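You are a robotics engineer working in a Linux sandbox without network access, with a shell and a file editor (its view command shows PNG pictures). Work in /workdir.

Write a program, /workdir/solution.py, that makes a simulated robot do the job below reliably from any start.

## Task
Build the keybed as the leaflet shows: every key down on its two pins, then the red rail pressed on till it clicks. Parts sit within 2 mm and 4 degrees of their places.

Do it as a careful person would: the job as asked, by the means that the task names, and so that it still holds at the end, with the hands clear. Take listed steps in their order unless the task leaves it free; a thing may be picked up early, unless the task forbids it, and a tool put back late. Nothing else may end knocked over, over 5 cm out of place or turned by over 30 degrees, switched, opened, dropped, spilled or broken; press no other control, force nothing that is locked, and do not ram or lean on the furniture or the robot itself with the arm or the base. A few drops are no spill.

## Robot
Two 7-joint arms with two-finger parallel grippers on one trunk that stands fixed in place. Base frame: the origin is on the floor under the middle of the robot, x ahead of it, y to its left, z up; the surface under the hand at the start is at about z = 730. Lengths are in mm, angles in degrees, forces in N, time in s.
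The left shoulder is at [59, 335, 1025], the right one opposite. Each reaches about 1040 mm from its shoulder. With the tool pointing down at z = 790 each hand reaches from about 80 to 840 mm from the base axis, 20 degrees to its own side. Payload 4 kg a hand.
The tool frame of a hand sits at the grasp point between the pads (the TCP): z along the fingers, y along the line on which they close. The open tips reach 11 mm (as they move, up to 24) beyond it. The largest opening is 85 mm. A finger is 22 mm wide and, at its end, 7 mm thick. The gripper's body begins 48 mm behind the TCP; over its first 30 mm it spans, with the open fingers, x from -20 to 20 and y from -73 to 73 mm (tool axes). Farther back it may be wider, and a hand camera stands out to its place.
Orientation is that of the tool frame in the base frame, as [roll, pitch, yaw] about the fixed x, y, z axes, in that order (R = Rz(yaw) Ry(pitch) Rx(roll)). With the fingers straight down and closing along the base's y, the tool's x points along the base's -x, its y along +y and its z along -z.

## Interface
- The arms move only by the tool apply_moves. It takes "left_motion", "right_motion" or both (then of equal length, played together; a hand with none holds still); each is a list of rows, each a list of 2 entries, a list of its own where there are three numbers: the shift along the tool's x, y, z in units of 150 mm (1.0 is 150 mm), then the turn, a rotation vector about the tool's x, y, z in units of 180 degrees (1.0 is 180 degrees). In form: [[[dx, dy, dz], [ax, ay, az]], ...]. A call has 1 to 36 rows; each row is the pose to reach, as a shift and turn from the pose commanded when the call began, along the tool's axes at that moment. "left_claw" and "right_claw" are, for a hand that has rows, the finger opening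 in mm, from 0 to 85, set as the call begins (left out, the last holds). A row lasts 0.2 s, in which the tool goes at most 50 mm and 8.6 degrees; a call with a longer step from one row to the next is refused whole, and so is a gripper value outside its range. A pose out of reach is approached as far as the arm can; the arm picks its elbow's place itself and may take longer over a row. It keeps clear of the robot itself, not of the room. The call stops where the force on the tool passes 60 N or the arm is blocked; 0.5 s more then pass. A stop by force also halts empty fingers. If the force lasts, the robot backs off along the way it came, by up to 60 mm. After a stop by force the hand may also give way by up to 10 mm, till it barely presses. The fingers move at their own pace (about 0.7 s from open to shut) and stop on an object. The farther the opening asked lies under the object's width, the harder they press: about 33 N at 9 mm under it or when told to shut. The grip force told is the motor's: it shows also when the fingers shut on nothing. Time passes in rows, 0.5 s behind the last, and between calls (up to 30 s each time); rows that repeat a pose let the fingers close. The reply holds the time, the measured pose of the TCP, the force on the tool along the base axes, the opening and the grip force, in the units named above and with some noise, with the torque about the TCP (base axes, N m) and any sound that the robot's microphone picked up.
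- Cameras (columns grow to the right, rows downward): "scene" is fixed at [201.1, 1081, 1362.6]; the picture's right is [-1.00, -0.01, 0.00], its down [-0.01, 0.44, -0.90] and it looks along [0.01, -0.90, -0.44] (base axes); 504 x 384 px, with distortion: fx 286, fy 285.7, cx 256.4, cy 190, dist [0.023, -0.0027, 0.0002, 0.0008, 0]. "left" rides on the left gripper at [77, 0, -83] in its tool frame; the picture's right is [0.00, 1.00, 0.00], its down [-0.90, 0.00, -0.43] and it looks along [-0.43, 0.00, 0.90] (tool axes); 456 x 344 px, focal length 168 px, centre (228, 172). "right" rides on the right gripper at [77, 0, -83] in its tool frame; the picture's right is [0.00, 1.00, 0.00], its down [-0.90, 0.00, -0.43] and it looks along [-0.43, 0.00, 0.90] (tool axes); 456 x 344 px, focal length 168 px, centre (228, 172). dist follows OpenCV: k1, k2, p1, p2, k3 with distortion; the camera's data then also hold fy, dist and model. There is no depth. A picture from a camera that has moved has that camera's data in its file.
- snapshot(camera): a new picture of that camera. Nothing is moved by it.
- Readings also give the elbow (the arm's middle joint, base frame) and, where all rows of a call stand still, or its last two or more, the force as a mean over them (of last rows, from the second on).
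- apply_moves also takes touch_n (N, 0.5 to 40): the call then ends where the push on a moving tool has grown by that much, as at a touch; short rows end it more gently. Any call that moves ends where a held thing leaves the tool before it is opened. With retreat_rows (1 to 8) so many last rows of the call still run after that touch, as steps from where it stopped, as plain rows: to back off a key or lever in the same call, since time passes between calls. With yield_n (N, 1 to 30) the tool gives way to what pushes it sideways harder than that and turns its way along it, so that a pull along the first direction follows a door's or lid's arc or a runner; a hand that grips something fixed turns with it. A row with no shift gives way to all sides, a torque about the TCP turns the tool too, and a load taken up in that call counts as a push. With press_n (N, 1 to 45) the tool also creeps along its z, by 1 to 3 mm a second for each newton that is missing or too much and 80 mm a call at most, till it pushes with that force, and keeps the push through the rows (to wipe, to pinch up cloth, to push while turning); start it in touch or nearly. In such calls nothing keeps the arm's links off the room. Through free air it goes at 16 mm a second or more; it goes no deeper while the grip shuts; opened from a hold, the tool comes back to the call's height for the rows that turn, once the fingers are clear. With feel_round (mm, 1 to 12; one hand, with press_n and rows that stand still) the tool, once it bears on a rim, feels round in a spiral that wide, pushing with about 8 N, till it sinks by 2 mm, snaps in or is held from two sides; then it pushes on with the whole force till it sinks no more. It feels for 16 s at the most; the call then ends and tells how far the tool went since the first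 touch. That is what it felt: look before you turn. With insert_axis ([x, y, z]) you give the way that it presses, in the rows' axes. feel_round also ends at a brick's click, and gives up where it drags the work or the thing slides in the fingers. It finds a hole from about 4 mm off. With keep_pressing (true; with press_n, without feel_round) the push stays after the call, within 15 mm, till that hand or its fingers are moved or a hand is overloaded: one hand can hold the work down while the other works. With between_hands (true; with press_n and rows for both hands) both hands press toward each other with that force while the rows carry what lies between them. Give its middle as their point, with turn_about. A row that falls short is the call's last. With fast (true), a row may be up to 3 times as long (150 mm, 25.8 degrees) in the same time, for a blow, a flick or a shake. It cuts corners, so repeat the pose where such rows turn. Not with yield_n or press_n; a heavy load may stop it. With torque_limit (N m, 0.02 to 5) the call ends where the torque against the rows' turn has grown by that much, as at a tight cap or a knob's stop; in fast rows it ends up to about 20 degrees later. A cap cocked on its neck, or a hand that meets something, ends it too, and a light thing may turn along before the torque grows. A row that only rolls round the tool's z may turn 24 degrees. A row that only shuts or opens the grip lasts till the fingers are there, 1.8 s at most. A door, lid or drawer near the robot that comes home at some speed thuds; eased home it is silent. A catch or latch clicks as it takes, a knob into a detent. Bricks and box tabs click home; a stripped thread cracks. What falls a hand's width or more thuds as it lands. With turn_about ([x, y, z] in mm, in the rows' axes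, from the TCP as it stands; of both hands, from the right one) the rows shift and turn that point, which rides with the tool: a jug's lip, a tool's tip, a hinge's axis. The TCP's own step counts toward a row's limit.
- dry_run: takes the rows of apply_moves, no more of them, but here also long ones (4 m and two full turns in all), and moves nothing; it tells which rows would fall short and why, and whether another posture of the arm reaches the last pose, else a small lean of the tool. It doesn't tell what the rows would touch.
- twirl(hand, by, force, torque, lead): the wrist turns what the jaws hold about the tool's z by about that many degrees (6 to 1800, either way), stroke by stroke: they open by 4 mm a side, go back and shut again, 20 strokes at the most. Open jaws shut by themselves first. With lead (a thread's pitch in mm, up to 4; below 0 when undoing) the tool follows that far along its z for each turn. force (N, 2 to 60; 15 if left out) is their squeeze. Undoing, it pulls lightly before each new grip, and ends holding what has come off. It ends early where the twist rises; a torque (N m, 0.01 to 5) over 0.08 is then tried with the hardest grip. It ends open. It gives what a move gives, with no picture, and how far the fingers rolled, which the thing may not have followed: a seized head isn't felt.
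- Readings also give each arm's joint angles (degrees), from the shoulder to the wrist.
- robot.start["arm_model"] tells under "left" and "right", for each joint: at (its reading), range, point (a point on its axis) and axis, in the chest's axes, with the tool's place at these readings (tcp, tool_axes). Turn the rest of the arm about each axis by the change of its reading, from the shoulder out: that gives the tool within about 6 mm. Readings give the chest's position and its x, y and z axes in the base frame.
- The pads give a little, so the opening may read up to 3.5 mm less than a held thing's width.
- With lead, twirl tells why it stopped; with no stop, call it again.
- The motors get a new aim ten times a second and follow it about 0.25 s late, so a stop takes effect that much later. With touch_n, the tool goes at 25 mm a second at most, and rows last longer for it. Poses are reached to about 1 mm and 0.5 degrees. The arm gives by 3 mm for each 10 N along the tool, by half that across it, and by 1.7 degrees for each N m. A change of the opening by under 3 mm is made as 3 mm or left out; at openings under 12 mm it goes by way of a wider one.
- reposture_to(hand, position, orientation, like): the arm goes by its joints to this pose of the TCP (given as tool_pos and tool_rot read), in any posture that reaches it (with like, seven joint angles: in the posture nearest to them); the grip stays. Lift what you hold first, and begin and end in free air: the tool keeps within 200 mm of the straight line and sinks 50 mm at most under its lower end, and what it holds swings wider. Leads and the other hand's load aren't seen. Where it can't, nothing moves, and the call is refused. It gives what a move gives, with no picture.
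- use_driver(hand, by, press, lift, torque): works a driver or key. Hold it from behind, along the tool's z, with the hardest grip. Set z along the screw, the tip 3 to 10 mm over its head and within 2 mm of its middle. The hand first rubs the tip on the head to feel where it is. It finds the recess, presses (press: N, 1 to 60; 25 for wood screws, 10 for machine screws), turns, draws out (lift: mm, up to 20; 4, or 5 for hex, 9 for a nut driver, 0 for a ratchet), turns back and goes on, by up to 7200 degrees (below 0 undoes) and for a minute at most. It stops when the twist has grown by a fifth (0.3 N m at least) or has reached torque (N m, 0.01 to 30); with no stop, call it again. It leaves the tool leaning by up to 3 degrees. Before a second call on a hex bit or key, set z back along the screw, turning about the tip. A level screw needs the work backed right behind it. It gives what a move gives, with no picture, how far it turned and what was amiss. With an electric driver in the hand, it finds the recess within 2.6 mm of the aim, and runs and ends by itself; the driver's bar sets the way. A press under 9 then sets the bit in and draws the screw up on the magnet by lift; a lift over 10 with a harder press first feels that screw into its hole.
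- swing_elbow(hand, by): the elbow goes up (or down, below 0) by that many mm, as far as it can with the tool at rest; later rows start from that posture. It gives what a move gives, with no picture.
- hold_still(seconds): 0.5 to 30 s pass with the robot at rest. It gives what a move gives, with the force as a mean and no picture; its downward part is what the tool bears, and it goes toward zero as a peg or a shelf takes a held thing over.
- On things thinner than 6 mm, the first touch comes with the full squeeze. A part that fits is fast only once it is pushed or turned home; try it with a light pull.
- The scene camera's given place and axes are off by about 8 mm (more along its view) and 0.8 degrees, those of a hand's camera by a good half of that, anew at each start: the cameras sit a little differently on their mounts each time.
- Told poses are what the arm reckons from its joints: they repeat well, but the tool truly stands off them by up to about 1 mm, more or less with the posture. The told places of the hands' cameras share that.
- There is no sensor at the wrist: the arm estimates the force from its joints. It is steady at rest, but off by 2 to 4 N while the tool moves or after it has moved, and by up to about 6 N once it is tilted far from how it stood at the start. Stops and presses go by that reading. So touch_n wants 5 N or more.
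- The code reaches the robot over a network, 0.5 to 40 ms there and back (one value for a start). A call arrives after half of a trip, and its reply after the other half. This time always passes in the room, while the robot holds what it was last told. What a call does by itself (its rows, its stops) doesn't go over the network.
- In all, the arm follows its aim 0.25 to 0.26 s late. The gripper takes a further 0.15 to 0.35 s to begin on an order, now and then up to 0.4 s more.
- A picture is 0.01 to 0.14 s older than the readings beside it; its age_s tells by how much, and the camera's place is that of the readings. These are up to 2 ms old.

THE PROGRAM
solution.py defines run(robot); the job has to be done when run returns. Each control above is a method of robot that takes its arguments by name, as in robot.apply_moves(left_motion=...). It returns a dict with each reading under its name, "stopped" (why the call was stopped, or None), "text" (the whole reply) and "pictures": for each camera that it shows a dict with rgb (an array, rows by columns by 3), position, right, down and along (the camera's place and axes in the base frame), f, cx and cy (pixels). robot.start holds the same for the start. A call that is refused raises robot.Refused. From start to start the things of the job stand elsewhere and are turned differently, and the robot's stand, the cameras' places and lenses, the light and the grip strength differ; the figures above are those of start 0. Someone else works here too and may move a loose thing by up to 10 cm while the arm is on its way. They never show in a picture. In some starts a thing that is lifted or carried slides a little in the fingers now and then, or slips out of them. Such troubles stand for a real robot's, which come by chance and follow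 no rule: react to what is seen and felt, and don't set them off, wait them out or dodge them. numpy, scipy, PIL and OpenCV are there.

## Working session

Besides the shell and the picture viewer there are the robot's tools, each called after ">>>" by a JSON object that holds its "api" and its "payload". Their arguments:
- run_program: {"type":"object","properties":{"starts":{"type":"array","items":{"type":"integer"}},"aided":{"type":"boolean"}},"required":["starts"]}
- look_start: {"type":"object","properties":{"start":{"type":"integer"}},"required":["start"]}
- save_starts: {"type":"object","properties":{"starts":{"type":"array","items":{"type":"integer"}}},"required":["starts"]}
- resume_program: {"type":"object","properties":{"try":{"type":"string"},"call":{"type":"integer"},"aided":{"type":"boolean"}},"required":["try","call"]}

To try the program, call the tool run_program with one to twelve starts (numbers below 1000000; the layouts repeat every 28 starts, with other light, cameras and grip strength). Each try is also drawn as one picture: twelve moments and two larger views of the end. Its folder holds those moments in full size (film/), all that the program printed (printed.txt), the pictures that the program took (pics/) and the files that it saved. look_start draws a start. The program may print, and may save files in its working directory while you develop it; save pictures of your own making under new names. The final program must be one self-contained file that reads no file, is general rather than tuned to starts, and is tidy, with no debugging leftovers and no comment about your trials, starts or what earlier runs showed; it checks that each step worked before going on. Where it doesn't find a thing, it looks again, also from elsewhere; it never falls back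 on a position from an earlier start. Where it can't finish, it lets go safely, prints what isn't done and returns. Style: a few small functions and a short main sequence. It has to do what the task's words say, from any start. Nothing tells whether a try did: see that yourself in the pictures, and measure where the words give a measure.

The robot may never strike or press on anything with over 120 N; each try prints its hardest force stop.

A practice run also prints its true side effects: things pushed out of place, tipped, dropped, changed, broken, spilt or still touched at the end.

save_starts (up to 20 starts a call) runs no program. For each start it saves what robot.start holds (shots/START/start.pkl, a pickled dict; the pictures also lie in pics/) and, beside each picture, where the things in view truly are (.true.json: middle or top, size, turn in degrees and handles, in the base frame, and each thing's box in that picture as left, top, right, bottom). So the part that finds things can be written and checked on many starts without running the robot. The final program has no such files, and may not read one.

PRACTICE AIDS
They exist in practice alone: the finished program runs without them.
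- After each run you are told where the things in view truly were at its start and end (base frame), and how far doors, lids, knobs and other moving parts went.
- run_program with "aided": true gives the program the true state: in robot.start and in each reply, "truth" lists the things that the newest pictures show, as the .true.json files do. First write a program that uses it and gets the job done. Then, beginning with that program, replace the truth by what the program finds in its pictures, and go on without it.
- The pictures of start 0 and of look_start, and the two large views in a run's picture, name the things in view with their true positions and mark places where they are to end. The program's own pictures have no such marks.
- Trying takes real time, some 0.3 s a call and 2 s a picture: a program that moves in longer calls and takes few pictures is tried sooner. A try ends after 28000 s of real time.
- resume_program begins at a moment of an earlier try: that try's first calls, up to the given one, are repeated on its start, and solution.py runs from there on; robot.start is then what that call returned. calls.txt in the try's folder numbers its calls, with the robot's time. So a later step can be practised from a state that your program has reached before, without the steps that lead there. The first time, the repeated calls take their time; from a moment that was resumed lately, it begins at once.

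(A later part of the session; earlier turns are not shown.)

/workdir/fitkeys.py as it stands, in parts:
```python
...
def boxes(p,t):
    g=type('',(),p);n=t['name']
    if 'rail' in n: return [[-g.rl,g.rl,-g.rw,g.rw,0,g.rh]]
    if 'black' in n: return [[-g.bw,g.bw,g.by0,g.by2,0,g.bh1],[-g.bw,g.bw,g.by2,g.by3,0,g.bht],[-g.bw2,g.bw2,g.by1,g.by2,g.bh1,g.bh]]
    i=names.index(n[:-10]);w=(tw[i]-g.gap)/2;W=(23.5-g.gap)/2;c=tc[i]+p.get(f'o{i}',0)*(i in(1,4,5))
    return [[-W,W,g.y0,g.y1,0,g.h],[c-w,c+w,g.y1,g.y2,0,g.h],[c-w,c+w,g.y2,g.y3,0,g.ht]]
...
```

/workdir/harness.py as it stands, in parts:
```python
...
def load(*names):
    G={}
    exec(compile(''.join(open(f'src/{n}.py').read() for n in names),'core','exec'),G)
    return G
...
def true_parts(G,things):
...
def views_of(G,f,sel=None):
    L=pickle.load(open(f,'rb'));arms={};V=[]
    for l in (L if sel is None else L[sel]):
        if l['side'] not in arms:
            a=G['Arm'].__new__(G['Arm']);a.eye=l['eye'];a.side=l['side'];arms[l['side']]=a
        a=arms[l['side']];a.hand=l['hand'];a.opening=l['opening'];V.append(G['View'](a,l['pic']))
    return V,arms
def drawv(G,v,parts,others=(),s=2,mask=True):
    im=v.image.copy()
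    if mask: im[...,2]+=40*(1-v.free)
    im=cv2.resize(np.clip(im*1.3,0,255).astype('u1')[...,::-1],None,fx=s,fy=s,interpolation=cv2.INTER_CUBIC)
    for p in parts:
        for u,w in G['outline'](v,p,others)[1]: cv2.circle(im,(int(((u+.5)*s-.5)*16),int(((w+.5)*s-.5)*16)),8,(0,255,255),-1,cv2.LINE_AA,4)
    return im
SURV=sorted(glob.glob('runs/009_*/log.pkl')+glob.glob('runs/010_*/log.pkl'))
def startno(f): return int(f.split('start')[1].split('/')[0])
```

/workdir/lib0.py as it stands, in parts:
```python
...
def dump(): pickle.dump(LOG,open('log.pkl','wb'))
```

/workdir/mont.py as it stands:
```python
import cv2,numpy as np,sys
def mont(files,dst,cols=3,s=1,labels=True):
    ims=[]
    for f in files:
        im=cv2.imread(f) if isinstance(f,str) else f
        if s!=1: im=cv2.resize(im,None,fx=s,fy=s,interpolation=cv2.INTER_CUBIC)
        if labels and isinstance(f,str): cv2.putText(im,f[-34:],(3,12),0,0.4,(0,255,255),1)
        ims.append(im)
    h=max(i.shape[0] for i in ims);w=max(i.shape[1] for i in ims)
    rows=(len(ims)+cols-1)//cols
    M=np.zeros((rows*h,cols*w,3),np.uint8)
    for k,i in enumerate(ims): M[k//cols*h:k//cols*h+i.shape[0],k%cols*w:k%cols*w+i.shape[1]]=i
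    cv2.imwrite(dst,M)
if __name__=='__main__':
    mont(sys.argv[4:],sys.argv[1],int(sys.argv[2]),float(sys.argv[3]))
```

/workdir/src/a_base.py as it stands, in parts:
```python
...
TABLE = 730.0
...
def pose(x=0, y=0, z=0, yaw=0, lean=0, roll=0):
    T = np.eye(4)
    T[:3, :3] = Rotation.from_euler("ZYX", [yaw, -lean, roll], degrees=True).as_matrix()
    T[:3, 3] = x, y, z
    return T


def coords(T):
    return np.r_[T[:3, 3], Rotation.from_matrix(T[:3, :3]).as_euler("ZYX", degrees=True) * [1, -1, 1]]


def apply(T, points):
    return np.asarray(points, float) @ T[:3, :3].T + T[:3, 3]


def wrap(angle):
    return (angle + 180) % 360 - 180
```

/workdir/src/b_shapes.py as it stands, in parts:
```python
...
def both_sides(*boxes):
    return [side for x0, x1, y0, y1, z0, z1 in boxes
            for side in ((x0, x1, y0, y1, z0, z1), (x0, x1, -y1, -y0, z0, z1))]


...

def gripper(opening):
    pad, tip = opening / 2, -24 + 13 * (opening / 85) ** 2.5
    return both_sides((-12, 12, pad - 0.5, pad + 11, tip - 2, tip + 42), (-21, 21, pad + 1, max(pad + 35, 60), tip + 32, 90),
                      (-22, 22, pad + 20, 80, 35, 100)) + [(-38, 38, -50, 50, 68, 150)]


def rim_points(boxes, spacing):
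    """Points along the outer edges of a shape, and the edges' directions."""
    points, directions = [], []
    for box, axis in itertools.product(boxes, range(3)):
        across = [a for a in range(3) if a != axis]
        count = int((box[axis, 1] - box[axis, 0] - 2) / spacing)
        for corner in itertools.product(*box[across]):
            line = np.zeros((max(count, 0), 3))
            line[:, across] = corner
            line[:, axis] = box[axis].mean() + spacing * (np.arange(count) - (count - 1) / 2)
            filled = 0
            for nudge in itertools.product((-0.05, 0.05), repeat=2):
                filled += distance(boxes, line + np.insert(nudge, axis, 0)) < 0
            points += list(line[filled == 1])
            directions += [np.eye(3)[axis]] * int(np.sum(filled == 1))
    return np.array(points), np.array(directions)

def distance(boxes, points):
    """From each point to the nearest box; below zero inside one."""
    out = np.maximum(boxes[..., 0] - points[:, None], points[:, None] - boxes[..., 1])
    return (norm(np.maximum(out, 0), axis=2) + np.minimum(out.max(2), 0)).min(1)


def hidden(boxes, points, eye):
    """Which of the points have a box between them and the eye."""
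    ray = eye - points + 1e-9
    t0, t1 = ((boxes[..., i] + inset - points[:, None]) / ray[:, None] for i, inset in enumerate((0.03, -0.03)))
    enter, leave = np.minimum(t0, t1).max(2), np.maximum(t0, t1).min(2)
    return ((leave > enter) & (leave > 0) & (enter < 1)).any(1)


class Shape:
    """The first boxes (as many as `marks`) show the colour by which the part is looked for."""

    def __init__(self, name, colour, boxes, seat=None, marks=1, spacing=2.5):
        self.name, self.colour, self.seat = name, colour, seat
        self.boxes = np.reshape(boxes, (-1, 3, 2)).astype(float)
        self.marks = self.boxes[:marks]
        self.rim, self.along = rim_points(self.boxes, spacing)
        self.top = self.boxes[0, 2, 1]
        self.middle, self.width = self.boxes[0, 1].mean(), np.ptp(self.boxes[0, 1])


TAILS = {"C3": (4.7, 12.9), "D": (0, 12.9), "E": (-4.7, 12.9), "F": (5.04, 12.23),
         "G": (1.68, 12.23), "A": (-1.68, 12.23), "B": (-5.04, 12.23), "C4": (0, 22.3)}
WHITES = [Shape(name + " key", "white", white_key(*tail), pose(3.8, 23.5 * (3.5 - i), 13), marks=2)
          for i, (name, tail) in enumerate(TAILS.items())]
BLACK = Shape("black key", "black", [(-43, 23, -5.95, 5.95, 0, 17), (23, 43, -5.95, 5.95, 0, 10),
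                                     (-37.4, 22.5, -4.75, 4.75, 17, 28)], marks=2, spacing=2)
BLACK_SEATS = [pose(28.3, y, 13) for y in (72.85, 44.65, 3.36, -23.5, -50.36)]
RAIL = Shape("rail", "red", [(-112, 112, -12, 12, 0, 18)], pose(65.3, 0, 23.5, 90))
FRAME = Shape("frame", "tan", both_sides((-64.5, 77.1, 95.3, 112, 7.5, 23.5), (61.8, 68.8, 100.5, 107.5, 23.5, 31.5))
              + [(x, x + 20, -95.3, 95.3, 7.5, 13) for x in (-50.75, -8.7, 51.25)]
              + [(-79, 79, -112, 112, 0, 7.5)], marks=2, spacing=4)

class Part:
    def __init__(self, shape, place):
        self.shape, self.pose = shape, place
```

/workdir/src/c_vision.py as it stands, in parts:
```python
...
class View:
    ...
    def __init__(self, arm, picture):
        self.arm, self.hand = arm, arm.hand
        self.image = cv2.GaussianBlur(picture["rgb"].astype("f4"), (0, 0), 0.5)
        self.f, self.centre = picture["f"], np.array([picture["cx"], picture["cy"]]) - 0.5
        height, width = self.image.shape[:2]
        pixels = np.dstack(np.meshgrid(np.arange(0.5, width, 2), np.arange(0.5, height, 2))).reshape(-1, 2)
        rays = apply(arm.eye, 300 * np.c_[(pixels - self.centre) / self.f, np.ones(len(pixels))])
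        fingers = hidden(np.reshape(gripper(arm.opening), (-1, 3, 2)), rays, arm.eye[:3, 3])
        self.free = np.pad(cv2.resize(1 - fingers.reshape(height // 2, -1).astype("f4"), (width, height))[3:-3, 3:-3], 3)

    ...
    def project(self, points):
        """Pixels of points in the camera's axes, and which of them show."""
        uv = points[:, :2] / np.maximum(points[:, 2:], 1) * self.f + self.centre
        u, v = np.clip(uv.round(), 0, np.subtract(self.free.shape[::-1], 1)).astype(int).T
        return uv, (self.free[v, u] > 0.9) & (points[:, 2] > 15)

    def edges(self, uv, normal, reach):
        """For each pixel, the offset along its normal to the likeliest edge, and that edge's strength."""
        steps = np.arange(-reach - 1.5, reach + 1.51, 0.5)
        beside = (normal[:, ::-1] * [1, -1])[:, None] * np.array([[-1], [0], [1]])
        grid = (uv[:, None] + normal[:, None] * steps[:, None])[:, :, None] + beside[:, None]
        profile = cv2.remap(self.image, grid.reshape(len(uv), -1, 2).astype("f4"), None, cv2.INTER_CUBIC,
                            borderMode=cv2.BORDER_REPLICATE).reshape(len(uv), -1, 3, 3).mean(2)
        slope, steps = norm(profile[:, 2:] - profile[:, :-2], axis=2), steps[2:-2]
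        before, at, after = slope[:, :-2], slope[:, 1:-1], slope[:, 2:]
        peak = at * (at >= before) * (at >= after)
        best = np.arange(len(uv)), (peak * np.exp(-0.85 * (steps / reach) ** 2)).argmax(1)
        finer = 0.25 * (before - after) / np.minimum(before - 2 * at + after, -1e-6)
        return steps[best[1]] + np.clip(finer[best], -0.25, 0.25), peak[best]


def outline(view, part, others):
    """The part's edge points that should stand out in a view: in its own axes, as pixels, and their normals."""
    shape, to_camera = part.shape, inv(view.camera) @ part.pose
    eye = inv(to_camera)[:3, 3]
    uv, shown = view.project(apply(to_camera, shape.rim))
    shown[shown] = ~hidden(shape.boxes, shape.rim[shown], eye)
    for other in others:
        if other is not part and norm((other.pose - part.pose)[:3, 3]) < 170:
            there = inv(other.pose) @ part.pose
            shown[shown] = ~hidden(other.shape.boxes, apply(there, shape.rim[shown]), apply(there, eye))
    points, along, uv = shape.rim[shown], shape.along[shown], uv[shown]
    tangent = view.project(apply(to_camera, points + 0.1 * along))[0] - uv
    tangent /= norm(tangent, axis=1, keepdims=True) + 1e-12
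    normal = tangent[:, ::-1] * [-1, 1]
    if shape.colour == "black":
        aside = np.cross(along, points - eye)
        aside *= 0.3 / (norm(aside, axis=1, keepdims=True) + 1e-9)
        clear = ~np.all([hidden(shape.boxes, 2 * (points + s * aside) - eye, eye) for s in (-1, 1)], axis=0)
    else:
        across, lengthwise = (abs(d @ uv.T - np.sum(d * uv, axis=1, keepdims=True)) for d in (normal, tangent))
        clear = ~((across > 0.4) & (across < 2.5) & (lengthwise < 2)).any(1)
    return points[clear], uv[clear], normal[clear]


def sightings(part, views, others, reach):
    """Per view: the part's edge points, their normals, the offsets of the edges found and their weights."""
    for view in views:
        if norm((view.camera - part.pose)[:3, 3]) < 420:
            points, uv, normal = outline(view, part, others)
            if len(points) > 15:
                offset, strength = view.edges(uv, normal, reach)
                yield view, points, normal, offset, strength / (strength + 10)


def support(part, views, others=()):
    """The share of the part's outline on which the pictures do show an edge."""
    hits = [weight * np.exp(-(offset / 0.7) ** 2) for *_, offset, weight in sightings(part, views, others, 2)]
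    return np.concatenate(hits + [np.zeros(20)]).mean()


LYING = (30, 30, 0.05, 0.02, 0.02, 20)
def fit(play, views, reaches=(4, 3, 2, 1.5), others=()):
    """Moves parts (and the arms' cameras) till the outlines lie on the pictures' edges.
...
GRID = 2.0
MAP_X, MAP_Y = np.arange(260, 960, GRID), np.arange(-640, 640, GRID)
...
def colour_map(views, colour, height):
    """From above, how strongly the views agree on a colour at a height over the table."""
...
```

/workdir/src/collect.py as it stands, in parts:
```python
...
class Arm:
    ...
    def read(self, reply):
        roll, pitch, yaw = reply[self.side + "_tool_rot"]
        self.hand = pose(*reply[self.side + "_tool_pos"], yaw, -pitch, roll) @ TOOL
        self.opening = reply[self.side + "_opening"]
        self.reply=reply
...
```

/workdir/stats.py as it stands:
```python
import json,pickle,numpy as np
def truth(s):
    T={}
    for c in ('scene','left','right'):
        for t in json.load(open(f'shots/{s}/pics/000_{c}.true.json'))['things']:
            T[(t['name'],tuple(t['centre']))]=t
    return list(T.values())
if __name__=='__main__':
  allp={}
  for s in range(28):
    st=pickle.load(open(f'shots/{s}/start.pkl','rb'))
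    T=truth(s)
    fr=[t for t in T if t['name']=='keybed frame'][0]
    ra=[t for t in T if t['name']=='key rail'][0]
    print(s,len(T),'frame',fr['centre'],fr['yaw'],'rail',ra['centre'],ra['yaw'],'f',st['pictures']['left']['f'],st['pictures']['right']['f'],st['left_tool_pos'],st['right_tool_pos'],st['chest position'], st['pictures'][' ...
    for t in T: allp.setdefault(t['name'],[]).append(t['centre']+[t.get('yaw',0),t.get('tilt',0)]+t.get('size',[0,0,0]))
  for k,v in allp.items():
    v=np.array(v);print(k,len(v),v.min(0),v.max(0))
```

View /workdir/v/a.png

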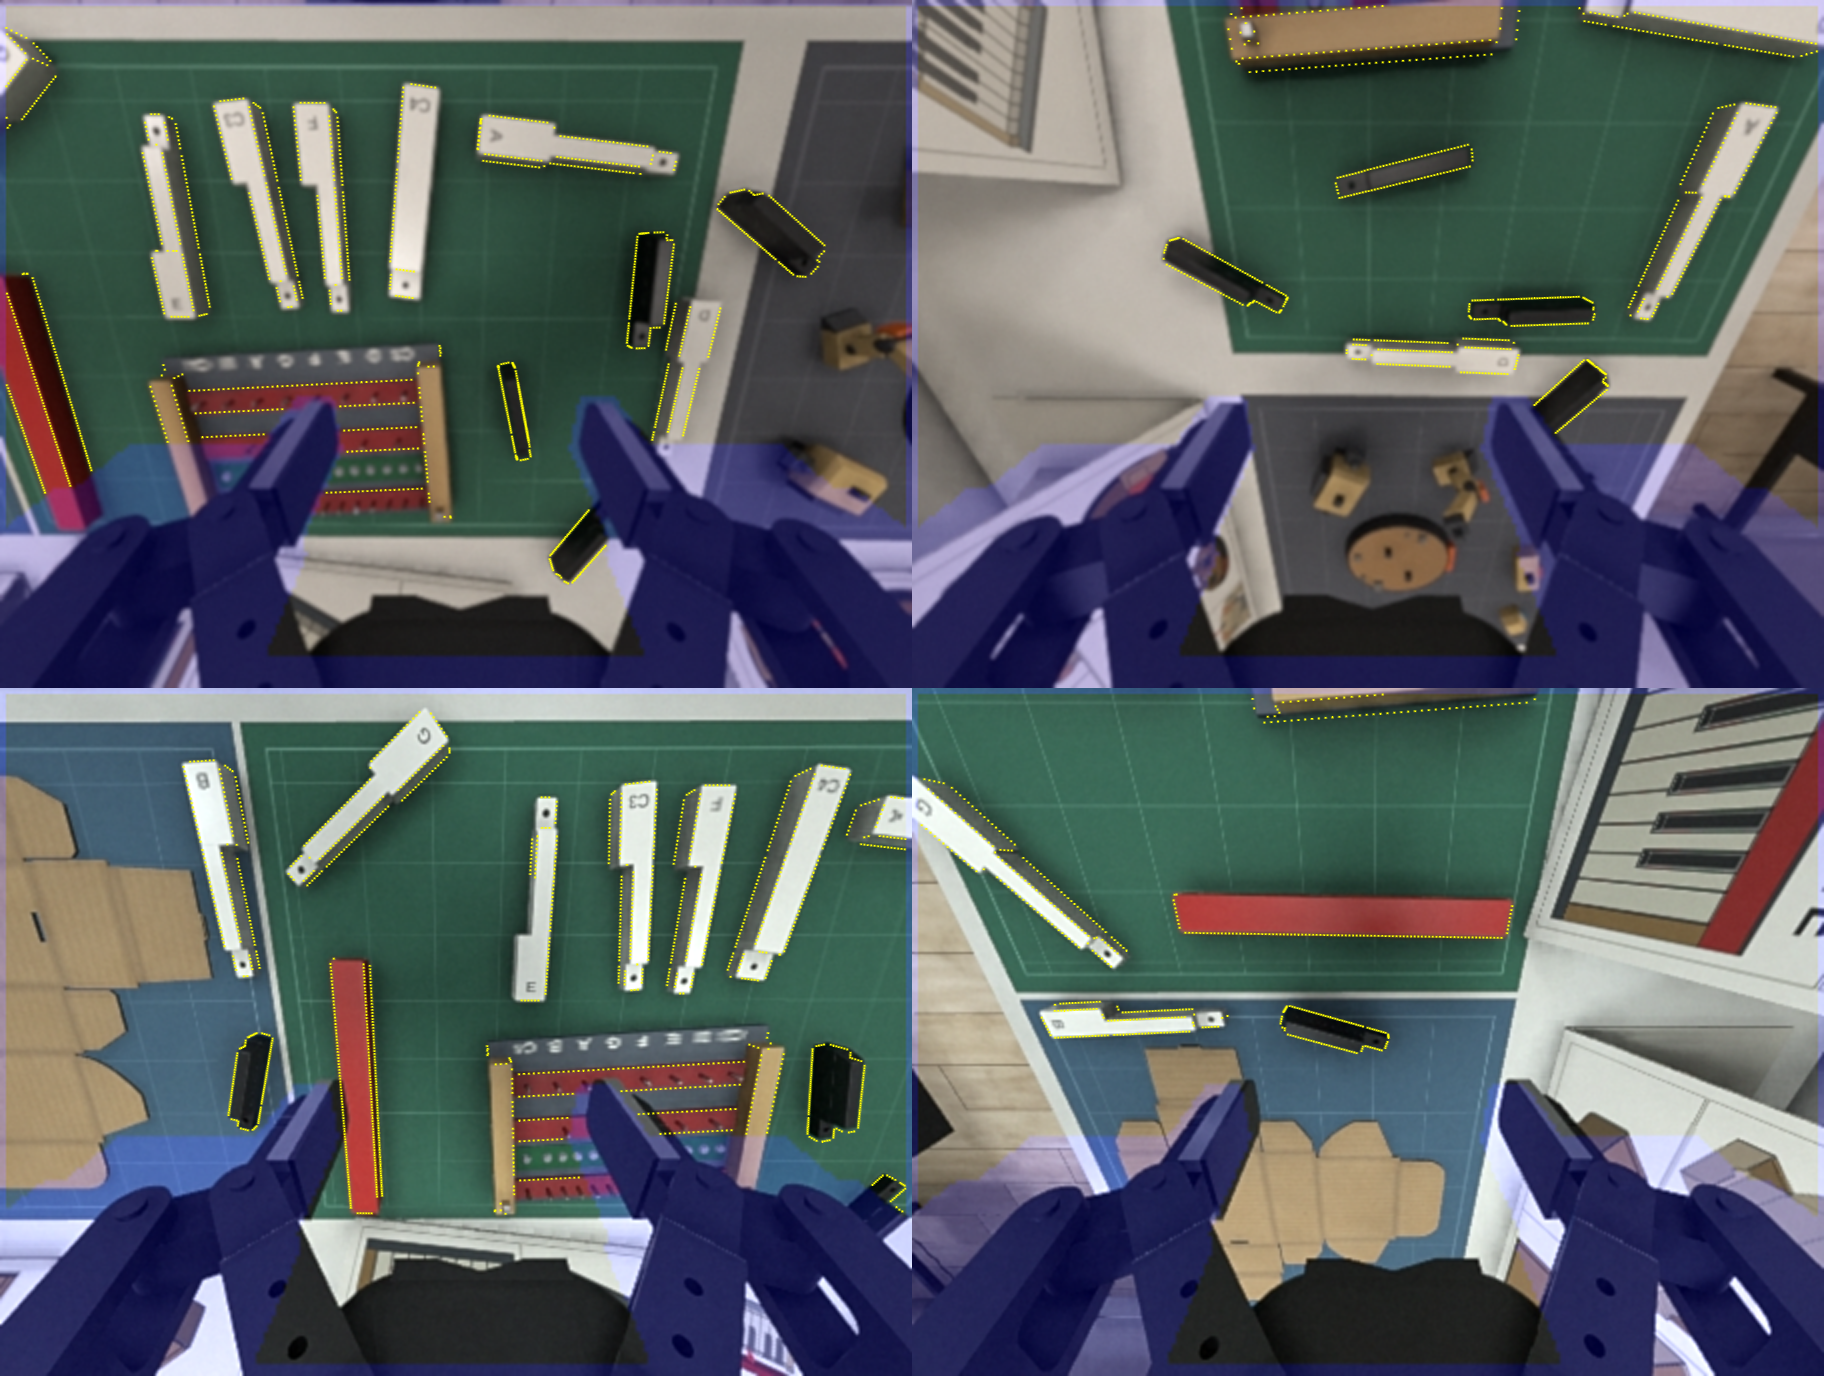

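View /workdir/v/b.png

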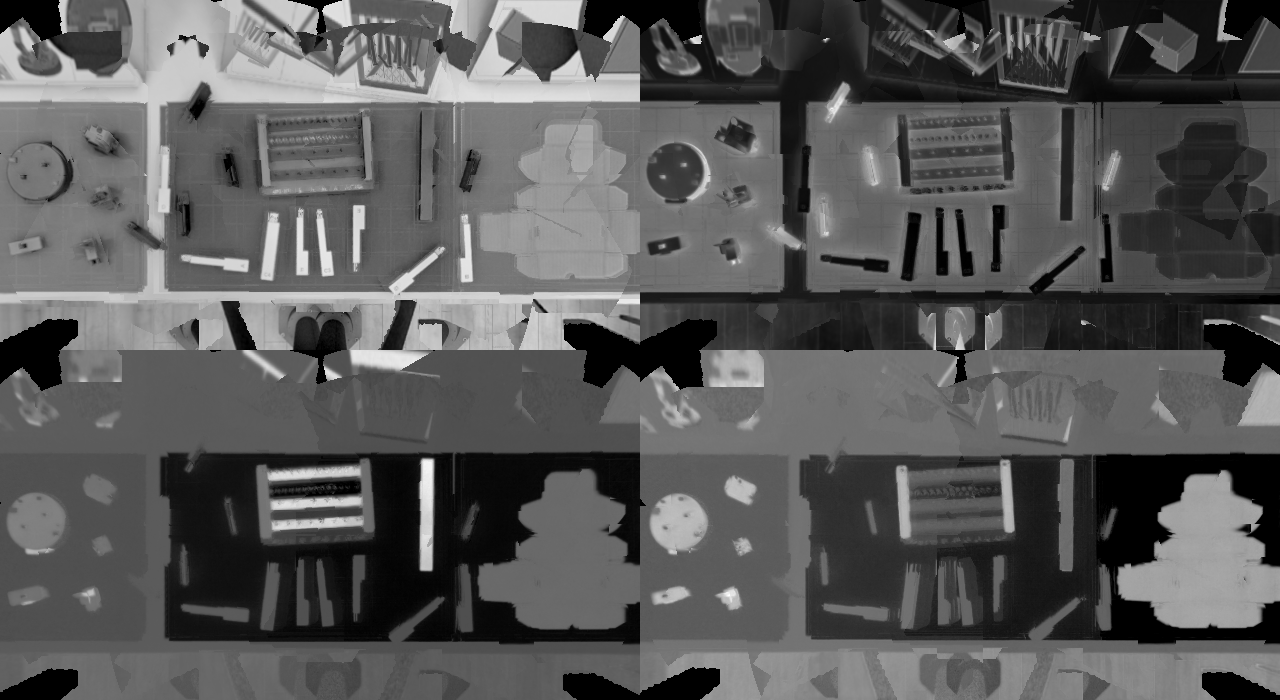

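```bash
cd /workdir && python3 - <<'EOF'
s=open('src/b_shapes.py').read()
a=s.index('def gripper');b=s.index('def distance')
s=s[:a]+'''def gripper(opening):
    pad, tip = opening / 2, -24 + 13 * (opening / 85) ** 2.5
    return np.reshape(both_sides((-12, 12, pad - 0.5, pad + 11, tip - 2, tip + 42), (-20, 20, 0, 80, 50, 100),
                                 (-20, 20, pad + 1, pad + 36, tip + 34, 90)), (-1, 3, 2))


def outer_edges(boxes, spacing):
    """Points along a shape's outer edges: the point, the edge's direction and the way into the shape."""
    found = []
    for box, axis, inward in itertools.product(boxes, range(3), itertools.product((1, -1), repeat=2)):
        along, inward = np.eye(3)[axis], np.insert(inward, axis, 0)
        middle = box.mean(1) - inward * np.ptp(box, axis=1) / 2
        count = int((np.ptp(box[axis]) - 2) / spacing)
        line = middle + np.outer(np.arange(count) - (count - 1) / 2, spacing * along)
        filled = sum(distance(boxes, line + np.insert(nudge, axis, 0)) < 0
                     for nudge in itertools.product((-0.05, 0.05), repeat=2))
        found += [(point, along, inward) for point in line[filled == 1]]
    return np.array(found)


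'''+s[b:]
a=s.index('class Shape');b=s.index('TAILS')
s=s[:a]+'''class Shape:
    """The first box is the one that is gripped; the first `marks` boxes show the colour that is looked for."""

    def __init__(self, name, colour, boxes, seat=None, marks=3, spacing=2.0):
        self.name, self.colour, self.seat = name, colour, seat
        self.boxes = np.reshape(boxes, (-1, 3, 2)).astype(float)
        self.marks = self.boxes[:marks]
        self.edges = outer_edges(self.boxes, spacing)
        if colour == "white":
            self.edges = self.edges[self.edges[:, 2, 2] < 0]
        self.top = self.boxes[0, 2, 1]
        self.middle, self.width = self.boxes[0, 1].mean(), np.ptp(self.boxes[0, 1])


'''+s[b:]
s=s.replace(", 13), marks=2)",", 13))").replace(", marks=2, spacing=2)",")").replace("marks=2, spacing=4","marks=2, spacing=3")
s=s.replace('''        self.shape, self.pose = shape, place
''','''        self.shape, self.pose, self.likeness = shape, place, {}
''')
open('src/b_shapes.py','w').write(s)

s=open('src/c_vision.py').read()
s=s.replace("hidden(np.reshape(gripper(arm.opening), (-1, 3, 2)), rays","hidden(gripper(arm.opening), rays")
s=s.replace('''    def edges(self, uv, normal, reach):
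        """For each pixel, the offset along its normal to the likeliest edge, and that edge's strength."""''','''    def edges(self, uv, normal, reach, rise):
        """For each pixel, the offset along its normal to the likeliest edge, and that edge's strength.

        With rise = 1 only edges count where it gets brighter that way, with -1 darker, with 0 all."""''')
s=s.replace('''        slope, steps = norm(profile[:, 2:] - profile[:, :-2], axis=2), steps[2:-2]
''','''        change, steps = profile[:, 2:] - profile[:, :-2], steps[2:-2]
        slope = norm(change, axis=2) * (rise * change.sum(2) >= 0)
''')
a=s.index('def outline');b=s.index('def sightings')
s=s[:a]+'''def outline(view, part, others):
    """The part's edge points that should stand out in a view: in its own axes, as pixels, and their inward normals."""
    shape, to_camera = part.shape, inv(view.camera) @ part.pose
    eye = inv(to_camera)[:3, 3]
    uv, shown = view.project(apply(to_camera, shape.edges[:, 0]))
    for other in [part] + [p for p in others if p is not part and norm((p.pose - part.pose)[:3, 3]) < 150]:
        there = inv(other.pose) @ part.pose
        shown[shown] = ~hidden(other.shape.boxes, apply(there, shape.edges[shown, 0]), apply(there, eye))
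    uv, (points, along, inward) = uv[shown], shape.edges[shown].transpose(1, 0, 2)
    tangent, inside = (view.project(apply(to_camera, points + 0.1 * d))[0] - uv for d in (along, inward * [1, 1, 0]))
    tangent /= norm(tangent, axis=1, keepdims=True) + 1e-12
    normal = tangent[:, ::-1] * [-1, 1]
    normal[np.sum(normal * inside, axis=1) < 0] *= -1
    clear = slice(None)
    if shape.colour == "black":
        aside = np.cross(along, points - eye)
        aside *= 0.3 / (norm(aside, axis=1, keepdims=True) + 1e-9)
        clear = ~np.all([hidden(shape.boxes, 2 * (points + s * aside) - eye, eye) for s in (-1, 1)], axis=0)
    elif shape.colour != "white":
        across, lengthwise = (abs(d @ uv.T - np.sum(d * uv, axis=1, keepdims=True)) for d in (normal, tangent))
        clear = ~((across > 0.4) & (across < 2.5) & (lengthwise < 2)).any(1)
    return points[clear], uv[clear], normal[clear]


'''+s[b:]
s=s.replace("view.edges(uv, normal, reach)",'view.edges(uv, normal, reach, {"white": 1, "black": -1}.get(part.shape.colour, 0))')
s+='''

def slopes(image):
    image = cv2.GaussianBlur(image.astype("f4"), (0, 0), 0.8)
    return np.dstack(np.gradient(image))


def guesses(shapes, views):
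    """Parts of these shapes wherever their outline from above matches the colour map, the best first."""
    field = np.nan_to_num(slopes(colour_map(views, shapes[0].colour, shapes[0].top)))
    field /= norm(field, axis=2, keepdims=True) + 0.02
    span = int(abs(shapes[0].marks[:, :2]).max() * 1.25 / GRID) + 3
    x, y = np.mgrid[-span:span + 1, -span:span + 1] * GRID
    best, which = np.zeros(field.shape[:2], "f4"), np.zeros(field.shape[:2], int)
    tries = list(itertools.product(shapes, range(0, 360 if shapes[0].colour == "white" else 180, 4)))
    for i, (shape, yaw) in enumerate(tries):
        points = apply(pose(yaw=-yaw), np.c_[x.ravel(), y.ravel(), np.full(x.size, 9)])
        stencil = slopes(np.clip(0.5 - distance(shape.marks[:, :2], points[:, :2]) / GRID, 0, 1).reshape(x.shape))
        match = sum(cv2.filter2D(field[..., k], -1, stencil[..., k], borderType=cv2.BORDER_CONSTANT) for k in (0, 1))
        match /= norm(stencil, axis=2).sum()
        which[match > best] = i
        best = np.maximum(best, match)
    peaks = np.argwhere((best == cv2.dilate(best, np.ones((9, 9)))) & (best > 0.2))
    for i, j in sorted(peaks, key=lambda peak: -best[tuple(peak)]):
        shape, yaw = tries[which[i, j]]
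        part = Part(shape, pose(MAP_X[i], MAP_Y[j], TABLE, yaw))
        part.match = best[i, j]
        yield part


def gap(part, other):
    return distance(other.shape.boxes, apply(inv(other.pose) @ part.pose, part.shape.edges[:, 0])).min()
'''
open('src/c_vision.py','w').write(s)
EOF
cat > t2.py <<'EOF'
from harness import *
G=load('a_base','b_shapes','stub','c_vision');globals().update(G)
for f in SURV:
    V,arms=views_of(G,f);P=true_parts(G,truth(startno(f)%28));T0=[p.pose for p in P];t1=time.time()
    e0={s:a.eye for s,a in arms.items()}
    def det(cols):
      for shapes in cols:
        t=time.time();acc=[];out=''
        for g in itertools.islice(guesses(shapes,V),80):
            if any(gap(g,a)<1 for a in acc): continue
            acc.append(g)
            ok=[p for p in P if p.shape.colour==g.shape.colour and norm((p.pose-g.pose)[:2,3])<13 and abs(wrap(2*(coords(p.pose)[3]-coords(g.pose)[3])))<16]
            out+=f'{g.match*100:.0f}'+('* ' if ok else ' ')
            if len(acc)>={'white':14,'black':12}.get(g.shape.colour,4): break
        print('   ',shapes[0].colour,out,f'({time.time()-t:.0f}s)',end='')
      print()
    W=[WHITES[i] for i in (0,1,2,7)]
    print(startno(f),end='');det([[FRAME],[RAIL],W])
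    fit({**{p:LYING for p in P},**{a:(4,4,4,.6,.6,.6) for a in arms.values()}},V,(8,6,5,4,3,2,1.5),P)
    d=np.array([coords(p.pose)-coords(t) for p,t in zip(P,T0)])[:,[0,1,3]];d[:,2]=wrap(d[:,2])
    print('   ',d.mean(0).round(1),abs(d).max(0).round(1),' '.join(f'{p.shape.name.split()[0][:2]}:{support(p,V,P):.2f}' for p in P))
    det([W,[BLACK]])
EOF
python3 t2.py
```

```text
28    tan 73* 40 32 25  (1s)    red 82* 74 72 68  (1s)    white 88* 88* 87* 85* 79* 78* 76* 73 70 70 69 69 68 68*  (8s)
    [-0.6 -0.2 -0.1] [1.4 1.  0.7] fr:0.40 C3:0.76 bl:0.28 D:0.69 bl:0.53 E:0.81 F:0.73 bl:0.29 G:0.84 bl:0.43 A:0.70 bl:0.40 B:0.79 C4:0.71 ra:0.61
    white 89* 88* 88* 88* 88* 86* 84* 78* 76 74 71 69 69 68  (8s)    black 79 78 72 71 70 70 70* 70 69 68 66 66  (1s)
29    tan 70* 37 36 24  (2s)    red 84* 72 69 68  (1s)    white 90* 87* 87* 75 74 74 73* 72* 71 71* 70 69 68 67  (8s)
    [-0.  -0.4 -0.2] [1.5 1.  1.1] fr:0.49 C3:0.71 bl:0.37 D:0.74 bl:0.48 E:0.80 F:0.67 bl:0.42 G:0.81 bl:0.58 A:0.70 bl:0.39 B:0.81 C4:0.79 ra:0.60
    white 90* 89* 88* 87* 87* 85* 79* 77* 73 72 72 70 70 70  (8s)    black 86 76* 71 69 68* 67 66 66 65* 65 65 64  (2s)
30    tan 53* 31 24 22  (1s)    red 77* 72 70 62  (1s)    white 83* 83* 82* 79* 78* 76* 75* 74* 71 71 70 68 64 63  (8s)
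    [0.1 0.3 0.3] [0.9 1.1 0.7] fr:0.55 C3:0.86 bl:0.51 D:0.76 bl:0.50 E:0.85 F:0.83 bl:0.51 G:0.85 bl:0.54 A:0.83 bl:0.41 B:0.82 C4:0.79 ra:0.63
    white 89* 88* 87* 86* 85* 83* 80* 80* 73 72 71 70 69 63  (8s)    black 84 76 75* 75* 74 71 71 69 68* 67 66 66  (1s)
33    tan 62* 29 25 22  (1s)    red 91* 73 72 69  (1s)    white 88* 88* 87* 87* 87* 83* 82* 82* 72 71 70 68 67 67  (8s)
    [-0.2  0.2 -0. ] [1.1 1.8 0.6] fr:0.52 C3:0.56 bl:0.30 D:0.82 bl:0.37 E:0.60 F:0.69 bl:0.42 G:0.61 bl:0.49 A:0.72 bl:0.48 B:0.59 C4:0.70 ra:0.49
    white 90* 89* 88* 88* 87* 86* 86* 83* 74 73 72 72 72 71  (8s)    black 74* 74 74 71 69 68 68 68 68 68 66 66  (1s)
37    tan 61* 29 28 26  (1s)    red 86* 75 71 68  (1s)    white 87* 86* 85* 85* 83* 82* 82* 75 74 74* 74 73 71 68  (8s)
    [-0.3 -0.1  0.1] [0.8 0.9 0.7] fr:0.58 C3:0.84 bl:0.45 D:0.80 bl:0.51 E:0.86 F:0.82 bl:0.44 G:0.85 bl:0.46 A:0.76 bl:0.48 B:0.85 C4:0.71 ra:0.59
    white 87* 87* 87* 87* 87* 87* 85* 79* 75 73 73 73 72 72  (8s)    black 85 79 77* 75 74* 72* 71 70 70* 68 66 65  (1s)
38    tan 66 36 30 27  (1s)    red 80* 71 68 68  (1s)    white 89* 88* 87* 86* 86* 81* 81* 80* 73 69 68 67 67 65  (8s)
    [ 0.3 -0.1  0. ] [1.4 1.2 0.4] fr:0.61 C3:0.81 bl:0.56 D:0.78 bl:0.47 E:0.83 F:0.84 bl:0.65 G:0.82 bl:0.54 A:0.82 bl:0.48 B:0.84 C4:0.83 ra:0.57
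    white 90* 88* 88* 87* 87* 85* 82* 82* 76 73 73 70 70 66  (8s)    black 84 77 72* 70 69* 69 66 66 65 65* 63 63  (1s)
39    tan 68* 26 24 23  (1s)    red 79* 77 72 62  (1s)    white 84* 83* 79* 75* 74* 73* 72* 71* 70 69 68 67 67 65  (8s)
    [-0.3  0.1  0.1] [1.4 0.6 0.7] fr:0.56 C3:0.83 bl:0.45 D:0.77 bl:0.56 E:0.84 F:0.83 bl:0.49 G:0.85 bl:0.37 A:0.80 bl:0.53 B:0.84 C4:0.84 ra:0.67
    white 86* 86* 85* 85* 84* 83* 82* 82* 72 72 72 70 69 69  (8s)    black 86* 84 75 71* 70 70 69 68 67 67 67 65*  (1s)
42    tan 62* 27 24  (1s)    red 85* 70 70 62  (1s)    white 79* 78* 76* 75 75* 73 72 69* 68* 67* 67 67 65 65  (8s)
    [-0.1  0.4  0. ] [0.7 0.7 0.6] fr:0.58 C3:0.85 bl:0.49 D:0.83 bl:0.52 E:0.84 F:0.85 bl:0.60 G:0.86 bl:0.64 A:0.79 bl:0.67 B:0.87 C4:0.85 ra:0.62
    white 88* 88* 87* 87* 87* 85* 83* 77 76* 72 71 71 70 67  (8s)    black 86 74 71* 71 68* 67 67 67 65* 65 65 63  (1s)
44    tan 61* 35 31 23  (1s)    red 85* 77 71 68  (1s)    white 90* 89* 89* 89* 88* 86* 84* 74 73 72 72 72 71 71  (8s)
    [-0.2 -0.3 -0.1] [1.1 1.8 0.6] fr:0.50 C3:0.79 bl:0.35 D:0.71 bl:0.52 E:0.80 F:0.76 bl:0.39 G:0.81 bl:0.39 A:0.67 bl:0.35 B:0.82 C4:0.82 ra:0.63
    white 90* 89* 89* 88* 87* 86* 85* 76 75 74 74 72 71* 69  (8s)    black 83 77* 76 74 74 70 69 69* 68 68 67 66*  (1s)
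46    tan 58* 30 29 22  (1s)    red 85* 72 71 70  (1s)    white 86* 86* 85* 84* 82* 82* 80* 74 74 74* 73 72 72 70  (8s)
    [ 0.  -0.3 -0.1] [0.5 1.  0.5] fr:0.56 C3:0.85 bl:0.42 D:0.84 bl:0.56 E:0.87 F:0.84 bl:0.55 G:0.83 bl:0.42 A:0.86 bl:0.46 B:0.84 C4:0.81 ra:0.61
    white 89* 88* 88* 87* 86* 86* 84* 76* 74 72 72 72 72 70  (8s)    black 83 79 74 74 68 67 67 67* 66 65 65 65  (2s)
49    tan 71* 28 26 21  (1s)    red 86* 75 74 66  (1s)    white 88* 84* 84* 83* 81* 81* 80* 74* 74 73 73 72 70 70  (8s)
    [-0.7  0.2 -0. ] [1.7 0.7 0.6] fr:0.50 C3:0.79 bl:0.45 D:0.77 bl:0.46 E:0.80 F:0.80 bl:0.59 G:0.78 bl:0.41 A:0.76 bl:0.68 B:0.80 C4:0.77 ra:0.56
    white 89* 89* 88* 85* 85* 85* 83* 81* 77 75 74 72 72 71  (8s)    black 84 78 74* 72* 71 71 70 68 66 66 66* 65*  (1s)
52    tan 57* 36 26 24  (1s)    red 84* 71 69 68  (1s)    white 82* 81* 80* 79* 76* 76* 76* 74* 70 69 69 68 67 66  (8s)
    [ 0.5  0.4 -0.2] [0.9 1.1 0.6] fr:0.61 C3:0.84 bl:0.39 D:0.82 bl:0.62 E:0.85 F:0.84 bl:0.59 G:0.85 bl:0.37 A:0.80 bl:0.37 B:0.81 C4:0.82 ra:0.65
    white 88* 88* 87* 87* 86* 85* 85* 84* 74 73 72 71 71 69  (8s)    black 85 81 71 70 70 68* 68 68 67 65 64 64*  (1s)
55    tan 50 32 29 23  (1s)    red 88* 72 70 68  (1s)    white 84* 82* 81* 81* 80* 76* 74* 73 72 72 67 65 65 65  (8s)
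    [0.3 0.5 0.1] [1.3 1.2 0.5] fr:0.60 C3:0.66 bl:0.41 D:0.78 bl:0.45 E:0.84 F:0.82 bl:0.42 G:0.83 bl:0.43 A:0.77 bl:0.50 B:0.83 C4:0.81 ra:0.62
    white 87* 87* 86* 86* 86* 83* 80* 80* 72 71 70 69 69 68  (8s)    black 86 78* 75* 71 68 67 65 65 65 64 64 63  (1s)
```

```bash
cd /workdir && cat > t3.py <<'EOF'
from harness import *
G=load('a_base','b_shapes','stub','c_vision');globals().update(G)
out=[];stat={}
for f in SURV[1:]:
    V,arms=views_of(G,f);P=true_parts(G,truth(startno(f)%28))
    fit({**{p:LYING for p in P},**{a:(4,4,4,.6,.6,.6) for a in arms.values()}},V,(8,6,5,4,3,2,1.5),P)
    pickle.dump(({s:a.eye for s,a in arms.items()},[p.pose for p in P]),open(f.replace('log','cal'),'wb'))
    for p in P:
        for v,pts,n,off,w in sightings(p,V,P,2):
            mm=norm(apply(inv(v.camera)@p.pose,pts),axis=1)/168
            for q,o,ww,m in zip(pts,off,w,mm):
                sh=p.shape;k=np.nonzero((sh.edges[:,0]==q).all(1))[0][0];ax=int(sh.edges[k,1].argmax())
                nm=sh.colour;key=[round(abs(q[1]),1) if nm!='white' else ('head' if q[0]<-20 else 'tail') ,round(q[2],1)] if ax==0 else [round(q[0],1),round(q[2],1)] if ax==1 else [round(q[0],1),0]
                stat.setdefault((nm,ax,*key),[]).append((o*m,ww))
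            if p.shape is BLACK and len(pts)>60 and mm.mean()<1.75 and len(out)<24 and np.random.rand()<.3:
                c=v.project(apply(inv(v.camera)@p.pose,[[0,0,12]]))[0][0].astype(int)
                if 40<c[0]<416 and c[1]>40:
                    v2=v.image;v.image=v.image*1.8;out.append(drawv(G,v,[p],P,4,False)[(c[1]-35)*4:(c[1]+35)*4,(c[0]-35)*4:(c[0]+35)*4]);v.image=v2
mont(out,'v/a.png',6)
for k in sorted(stat,key=str):
    a=np.array(stat[k])
    if len(a)>150: print(*k,'n',len(a),'med %.2f mad %.2f w %.2f'%(np.median(a[:,0]),np.median(abs(a[:,0]-np.median(a[:,0]))),a[:,1].mean()))
EOF
python3 t3.py
```

```text
black 0 4.8 28.0 n 7291 med 0.14 mad 0.58 w 0.66
black 0 6.0 0.0 n 12516 med 0.48 mad 0.43 w 0.75
black 0 6.0 10.0 n 2428 med 0.16 mad 0.72 w 0.62
black 0 6.0 17.0 n 1927 med -0.26 mad 0.82 w 0.59
black 1 -37.4 28.0 n 363 med -0.01 mad 0.80 w 0.74
black 1 -43.0 0.0 n 531 med 0.62 mad 0.49 w 0.82
black 1 -43.0 17.0 n 510 med 0.33 mad 0.43 w 0.80
black 1 22.5 28.0 n 324 med 0.91 mad 0.72 w 0.67
black 1 43.0 0.0 n 537 med 0.61 mad 0.47 w 0.77
black 1 43.0 10.0 n 717 med 0.13 mad 0.68 w 0.67
black 2 -37.4 0 n 499 med -1.69 mad 0.94 w 0.72
black 2 -43.0 0 n 2277 med 0.52 mad 0.44 w 0.81
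black 2 22.5 0 n 564 med 0.51 mad 0.53 w 0.75
black 2 23.0 0 n 485 med 0.59 mad 0.50 w 0.73
black 2 43.0 0 n 1358 med 0.41 mad 0.46 w 0.73
red 0 12.0 0.0 n 5498 med 0.84 mad 0.32 w 0.76
red 0 12.0 18.0 n 11151 med -0.09 mad 0.30 w 0.82
red 1 -112.0 18.0 n 430 med 0.01 mad 0.28 w 0.82
red 1 112.0 18.0 n 358 med -0.02 mad 0.31 w 0.82
red 2 -112.0 0 n 163 med 0.94 mad 0.45 w 0.80
red 2 112.0 0 n 162 med 0.83 mad 0.49 w 0.79
tan 0 112.0 0.0 n 1770 med 1.50 mad 1.43 w 0.51
tan 0 112.0 23.5 n 3970 med -0.11 mad 0.23 w 0.86
tan 0 112.0 7.5 n 259 med 0.49 mad 0.62 w 0.63
tan 0 95.3 23.5 n 3987 med -0.22 mad 0.25 w 0.86
tan 1 -30.8 13.0 n 3429 med 0.05 mad 0.30 w 0.69
tan 1 -50.8 13.0 n 3499 med 0.01 mad 0.31 w 0.71
tan 1 -64.5 23.5 n 297 med -0.29 mad 0.32 w 0.86
tan 1 -79.0 0.0 n 1057 med 1.43 mad 1.28 w 0.70
tan 1 -79.0 7.5 n 2262 med 1.43 mad 0.86 w 0.80
tan 1 -8.7 13.0 n 3346 med 0.00 mad 0.24 w 0.73
tan 1 11.3 13.0 n 3259 med -0.04 mad 0.38 w 0.70
tan 1 51.2 13.0 n 3215 med 0.02 mad 0.26 w 0.73
tan 1 71.2 13.0 n 1563 med 0.06 mad 0.41 w 0.70
tan 1 77.1 23.5 n 177 med -0.16 mad 0.35 w 0.83
tan 1 79.0 0.0 n 374 med 0.18 mad 0.63 w 0.65
tan 1 79.0 7.5 n 1165 med 0.43 mad 0.58 w 0.66
tan 2 -64.5 0 n 490 med -0.07 mad 0.83 w 0.62
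tan 2 77.1 0 n 192 med 0.30 mad 0.54 w 0.70
white 0 head 17.0 n 21004 med -0.06 mad 0.20 w 0.92
white 0 tail 10.0 n 8932 med -0.19 mad 0.23 w 0.91
white 0 tail 17.0 n 31713 med -0.06 mad 0.20 w 0.92
white 1 -20.0 17.0 n 1740 med -0.13 mad 0.24 w 0.91
white 1 -67.5 17.0 n 4693 med -0.10 mad 0.23 w 0.90
white 1 47.5 17.0 n 2803 med 0.36 mad 0.43 w 0.78
white 1 67.5 10.0 n 2877 med -0.25 mad 0.25 w 0.91
```

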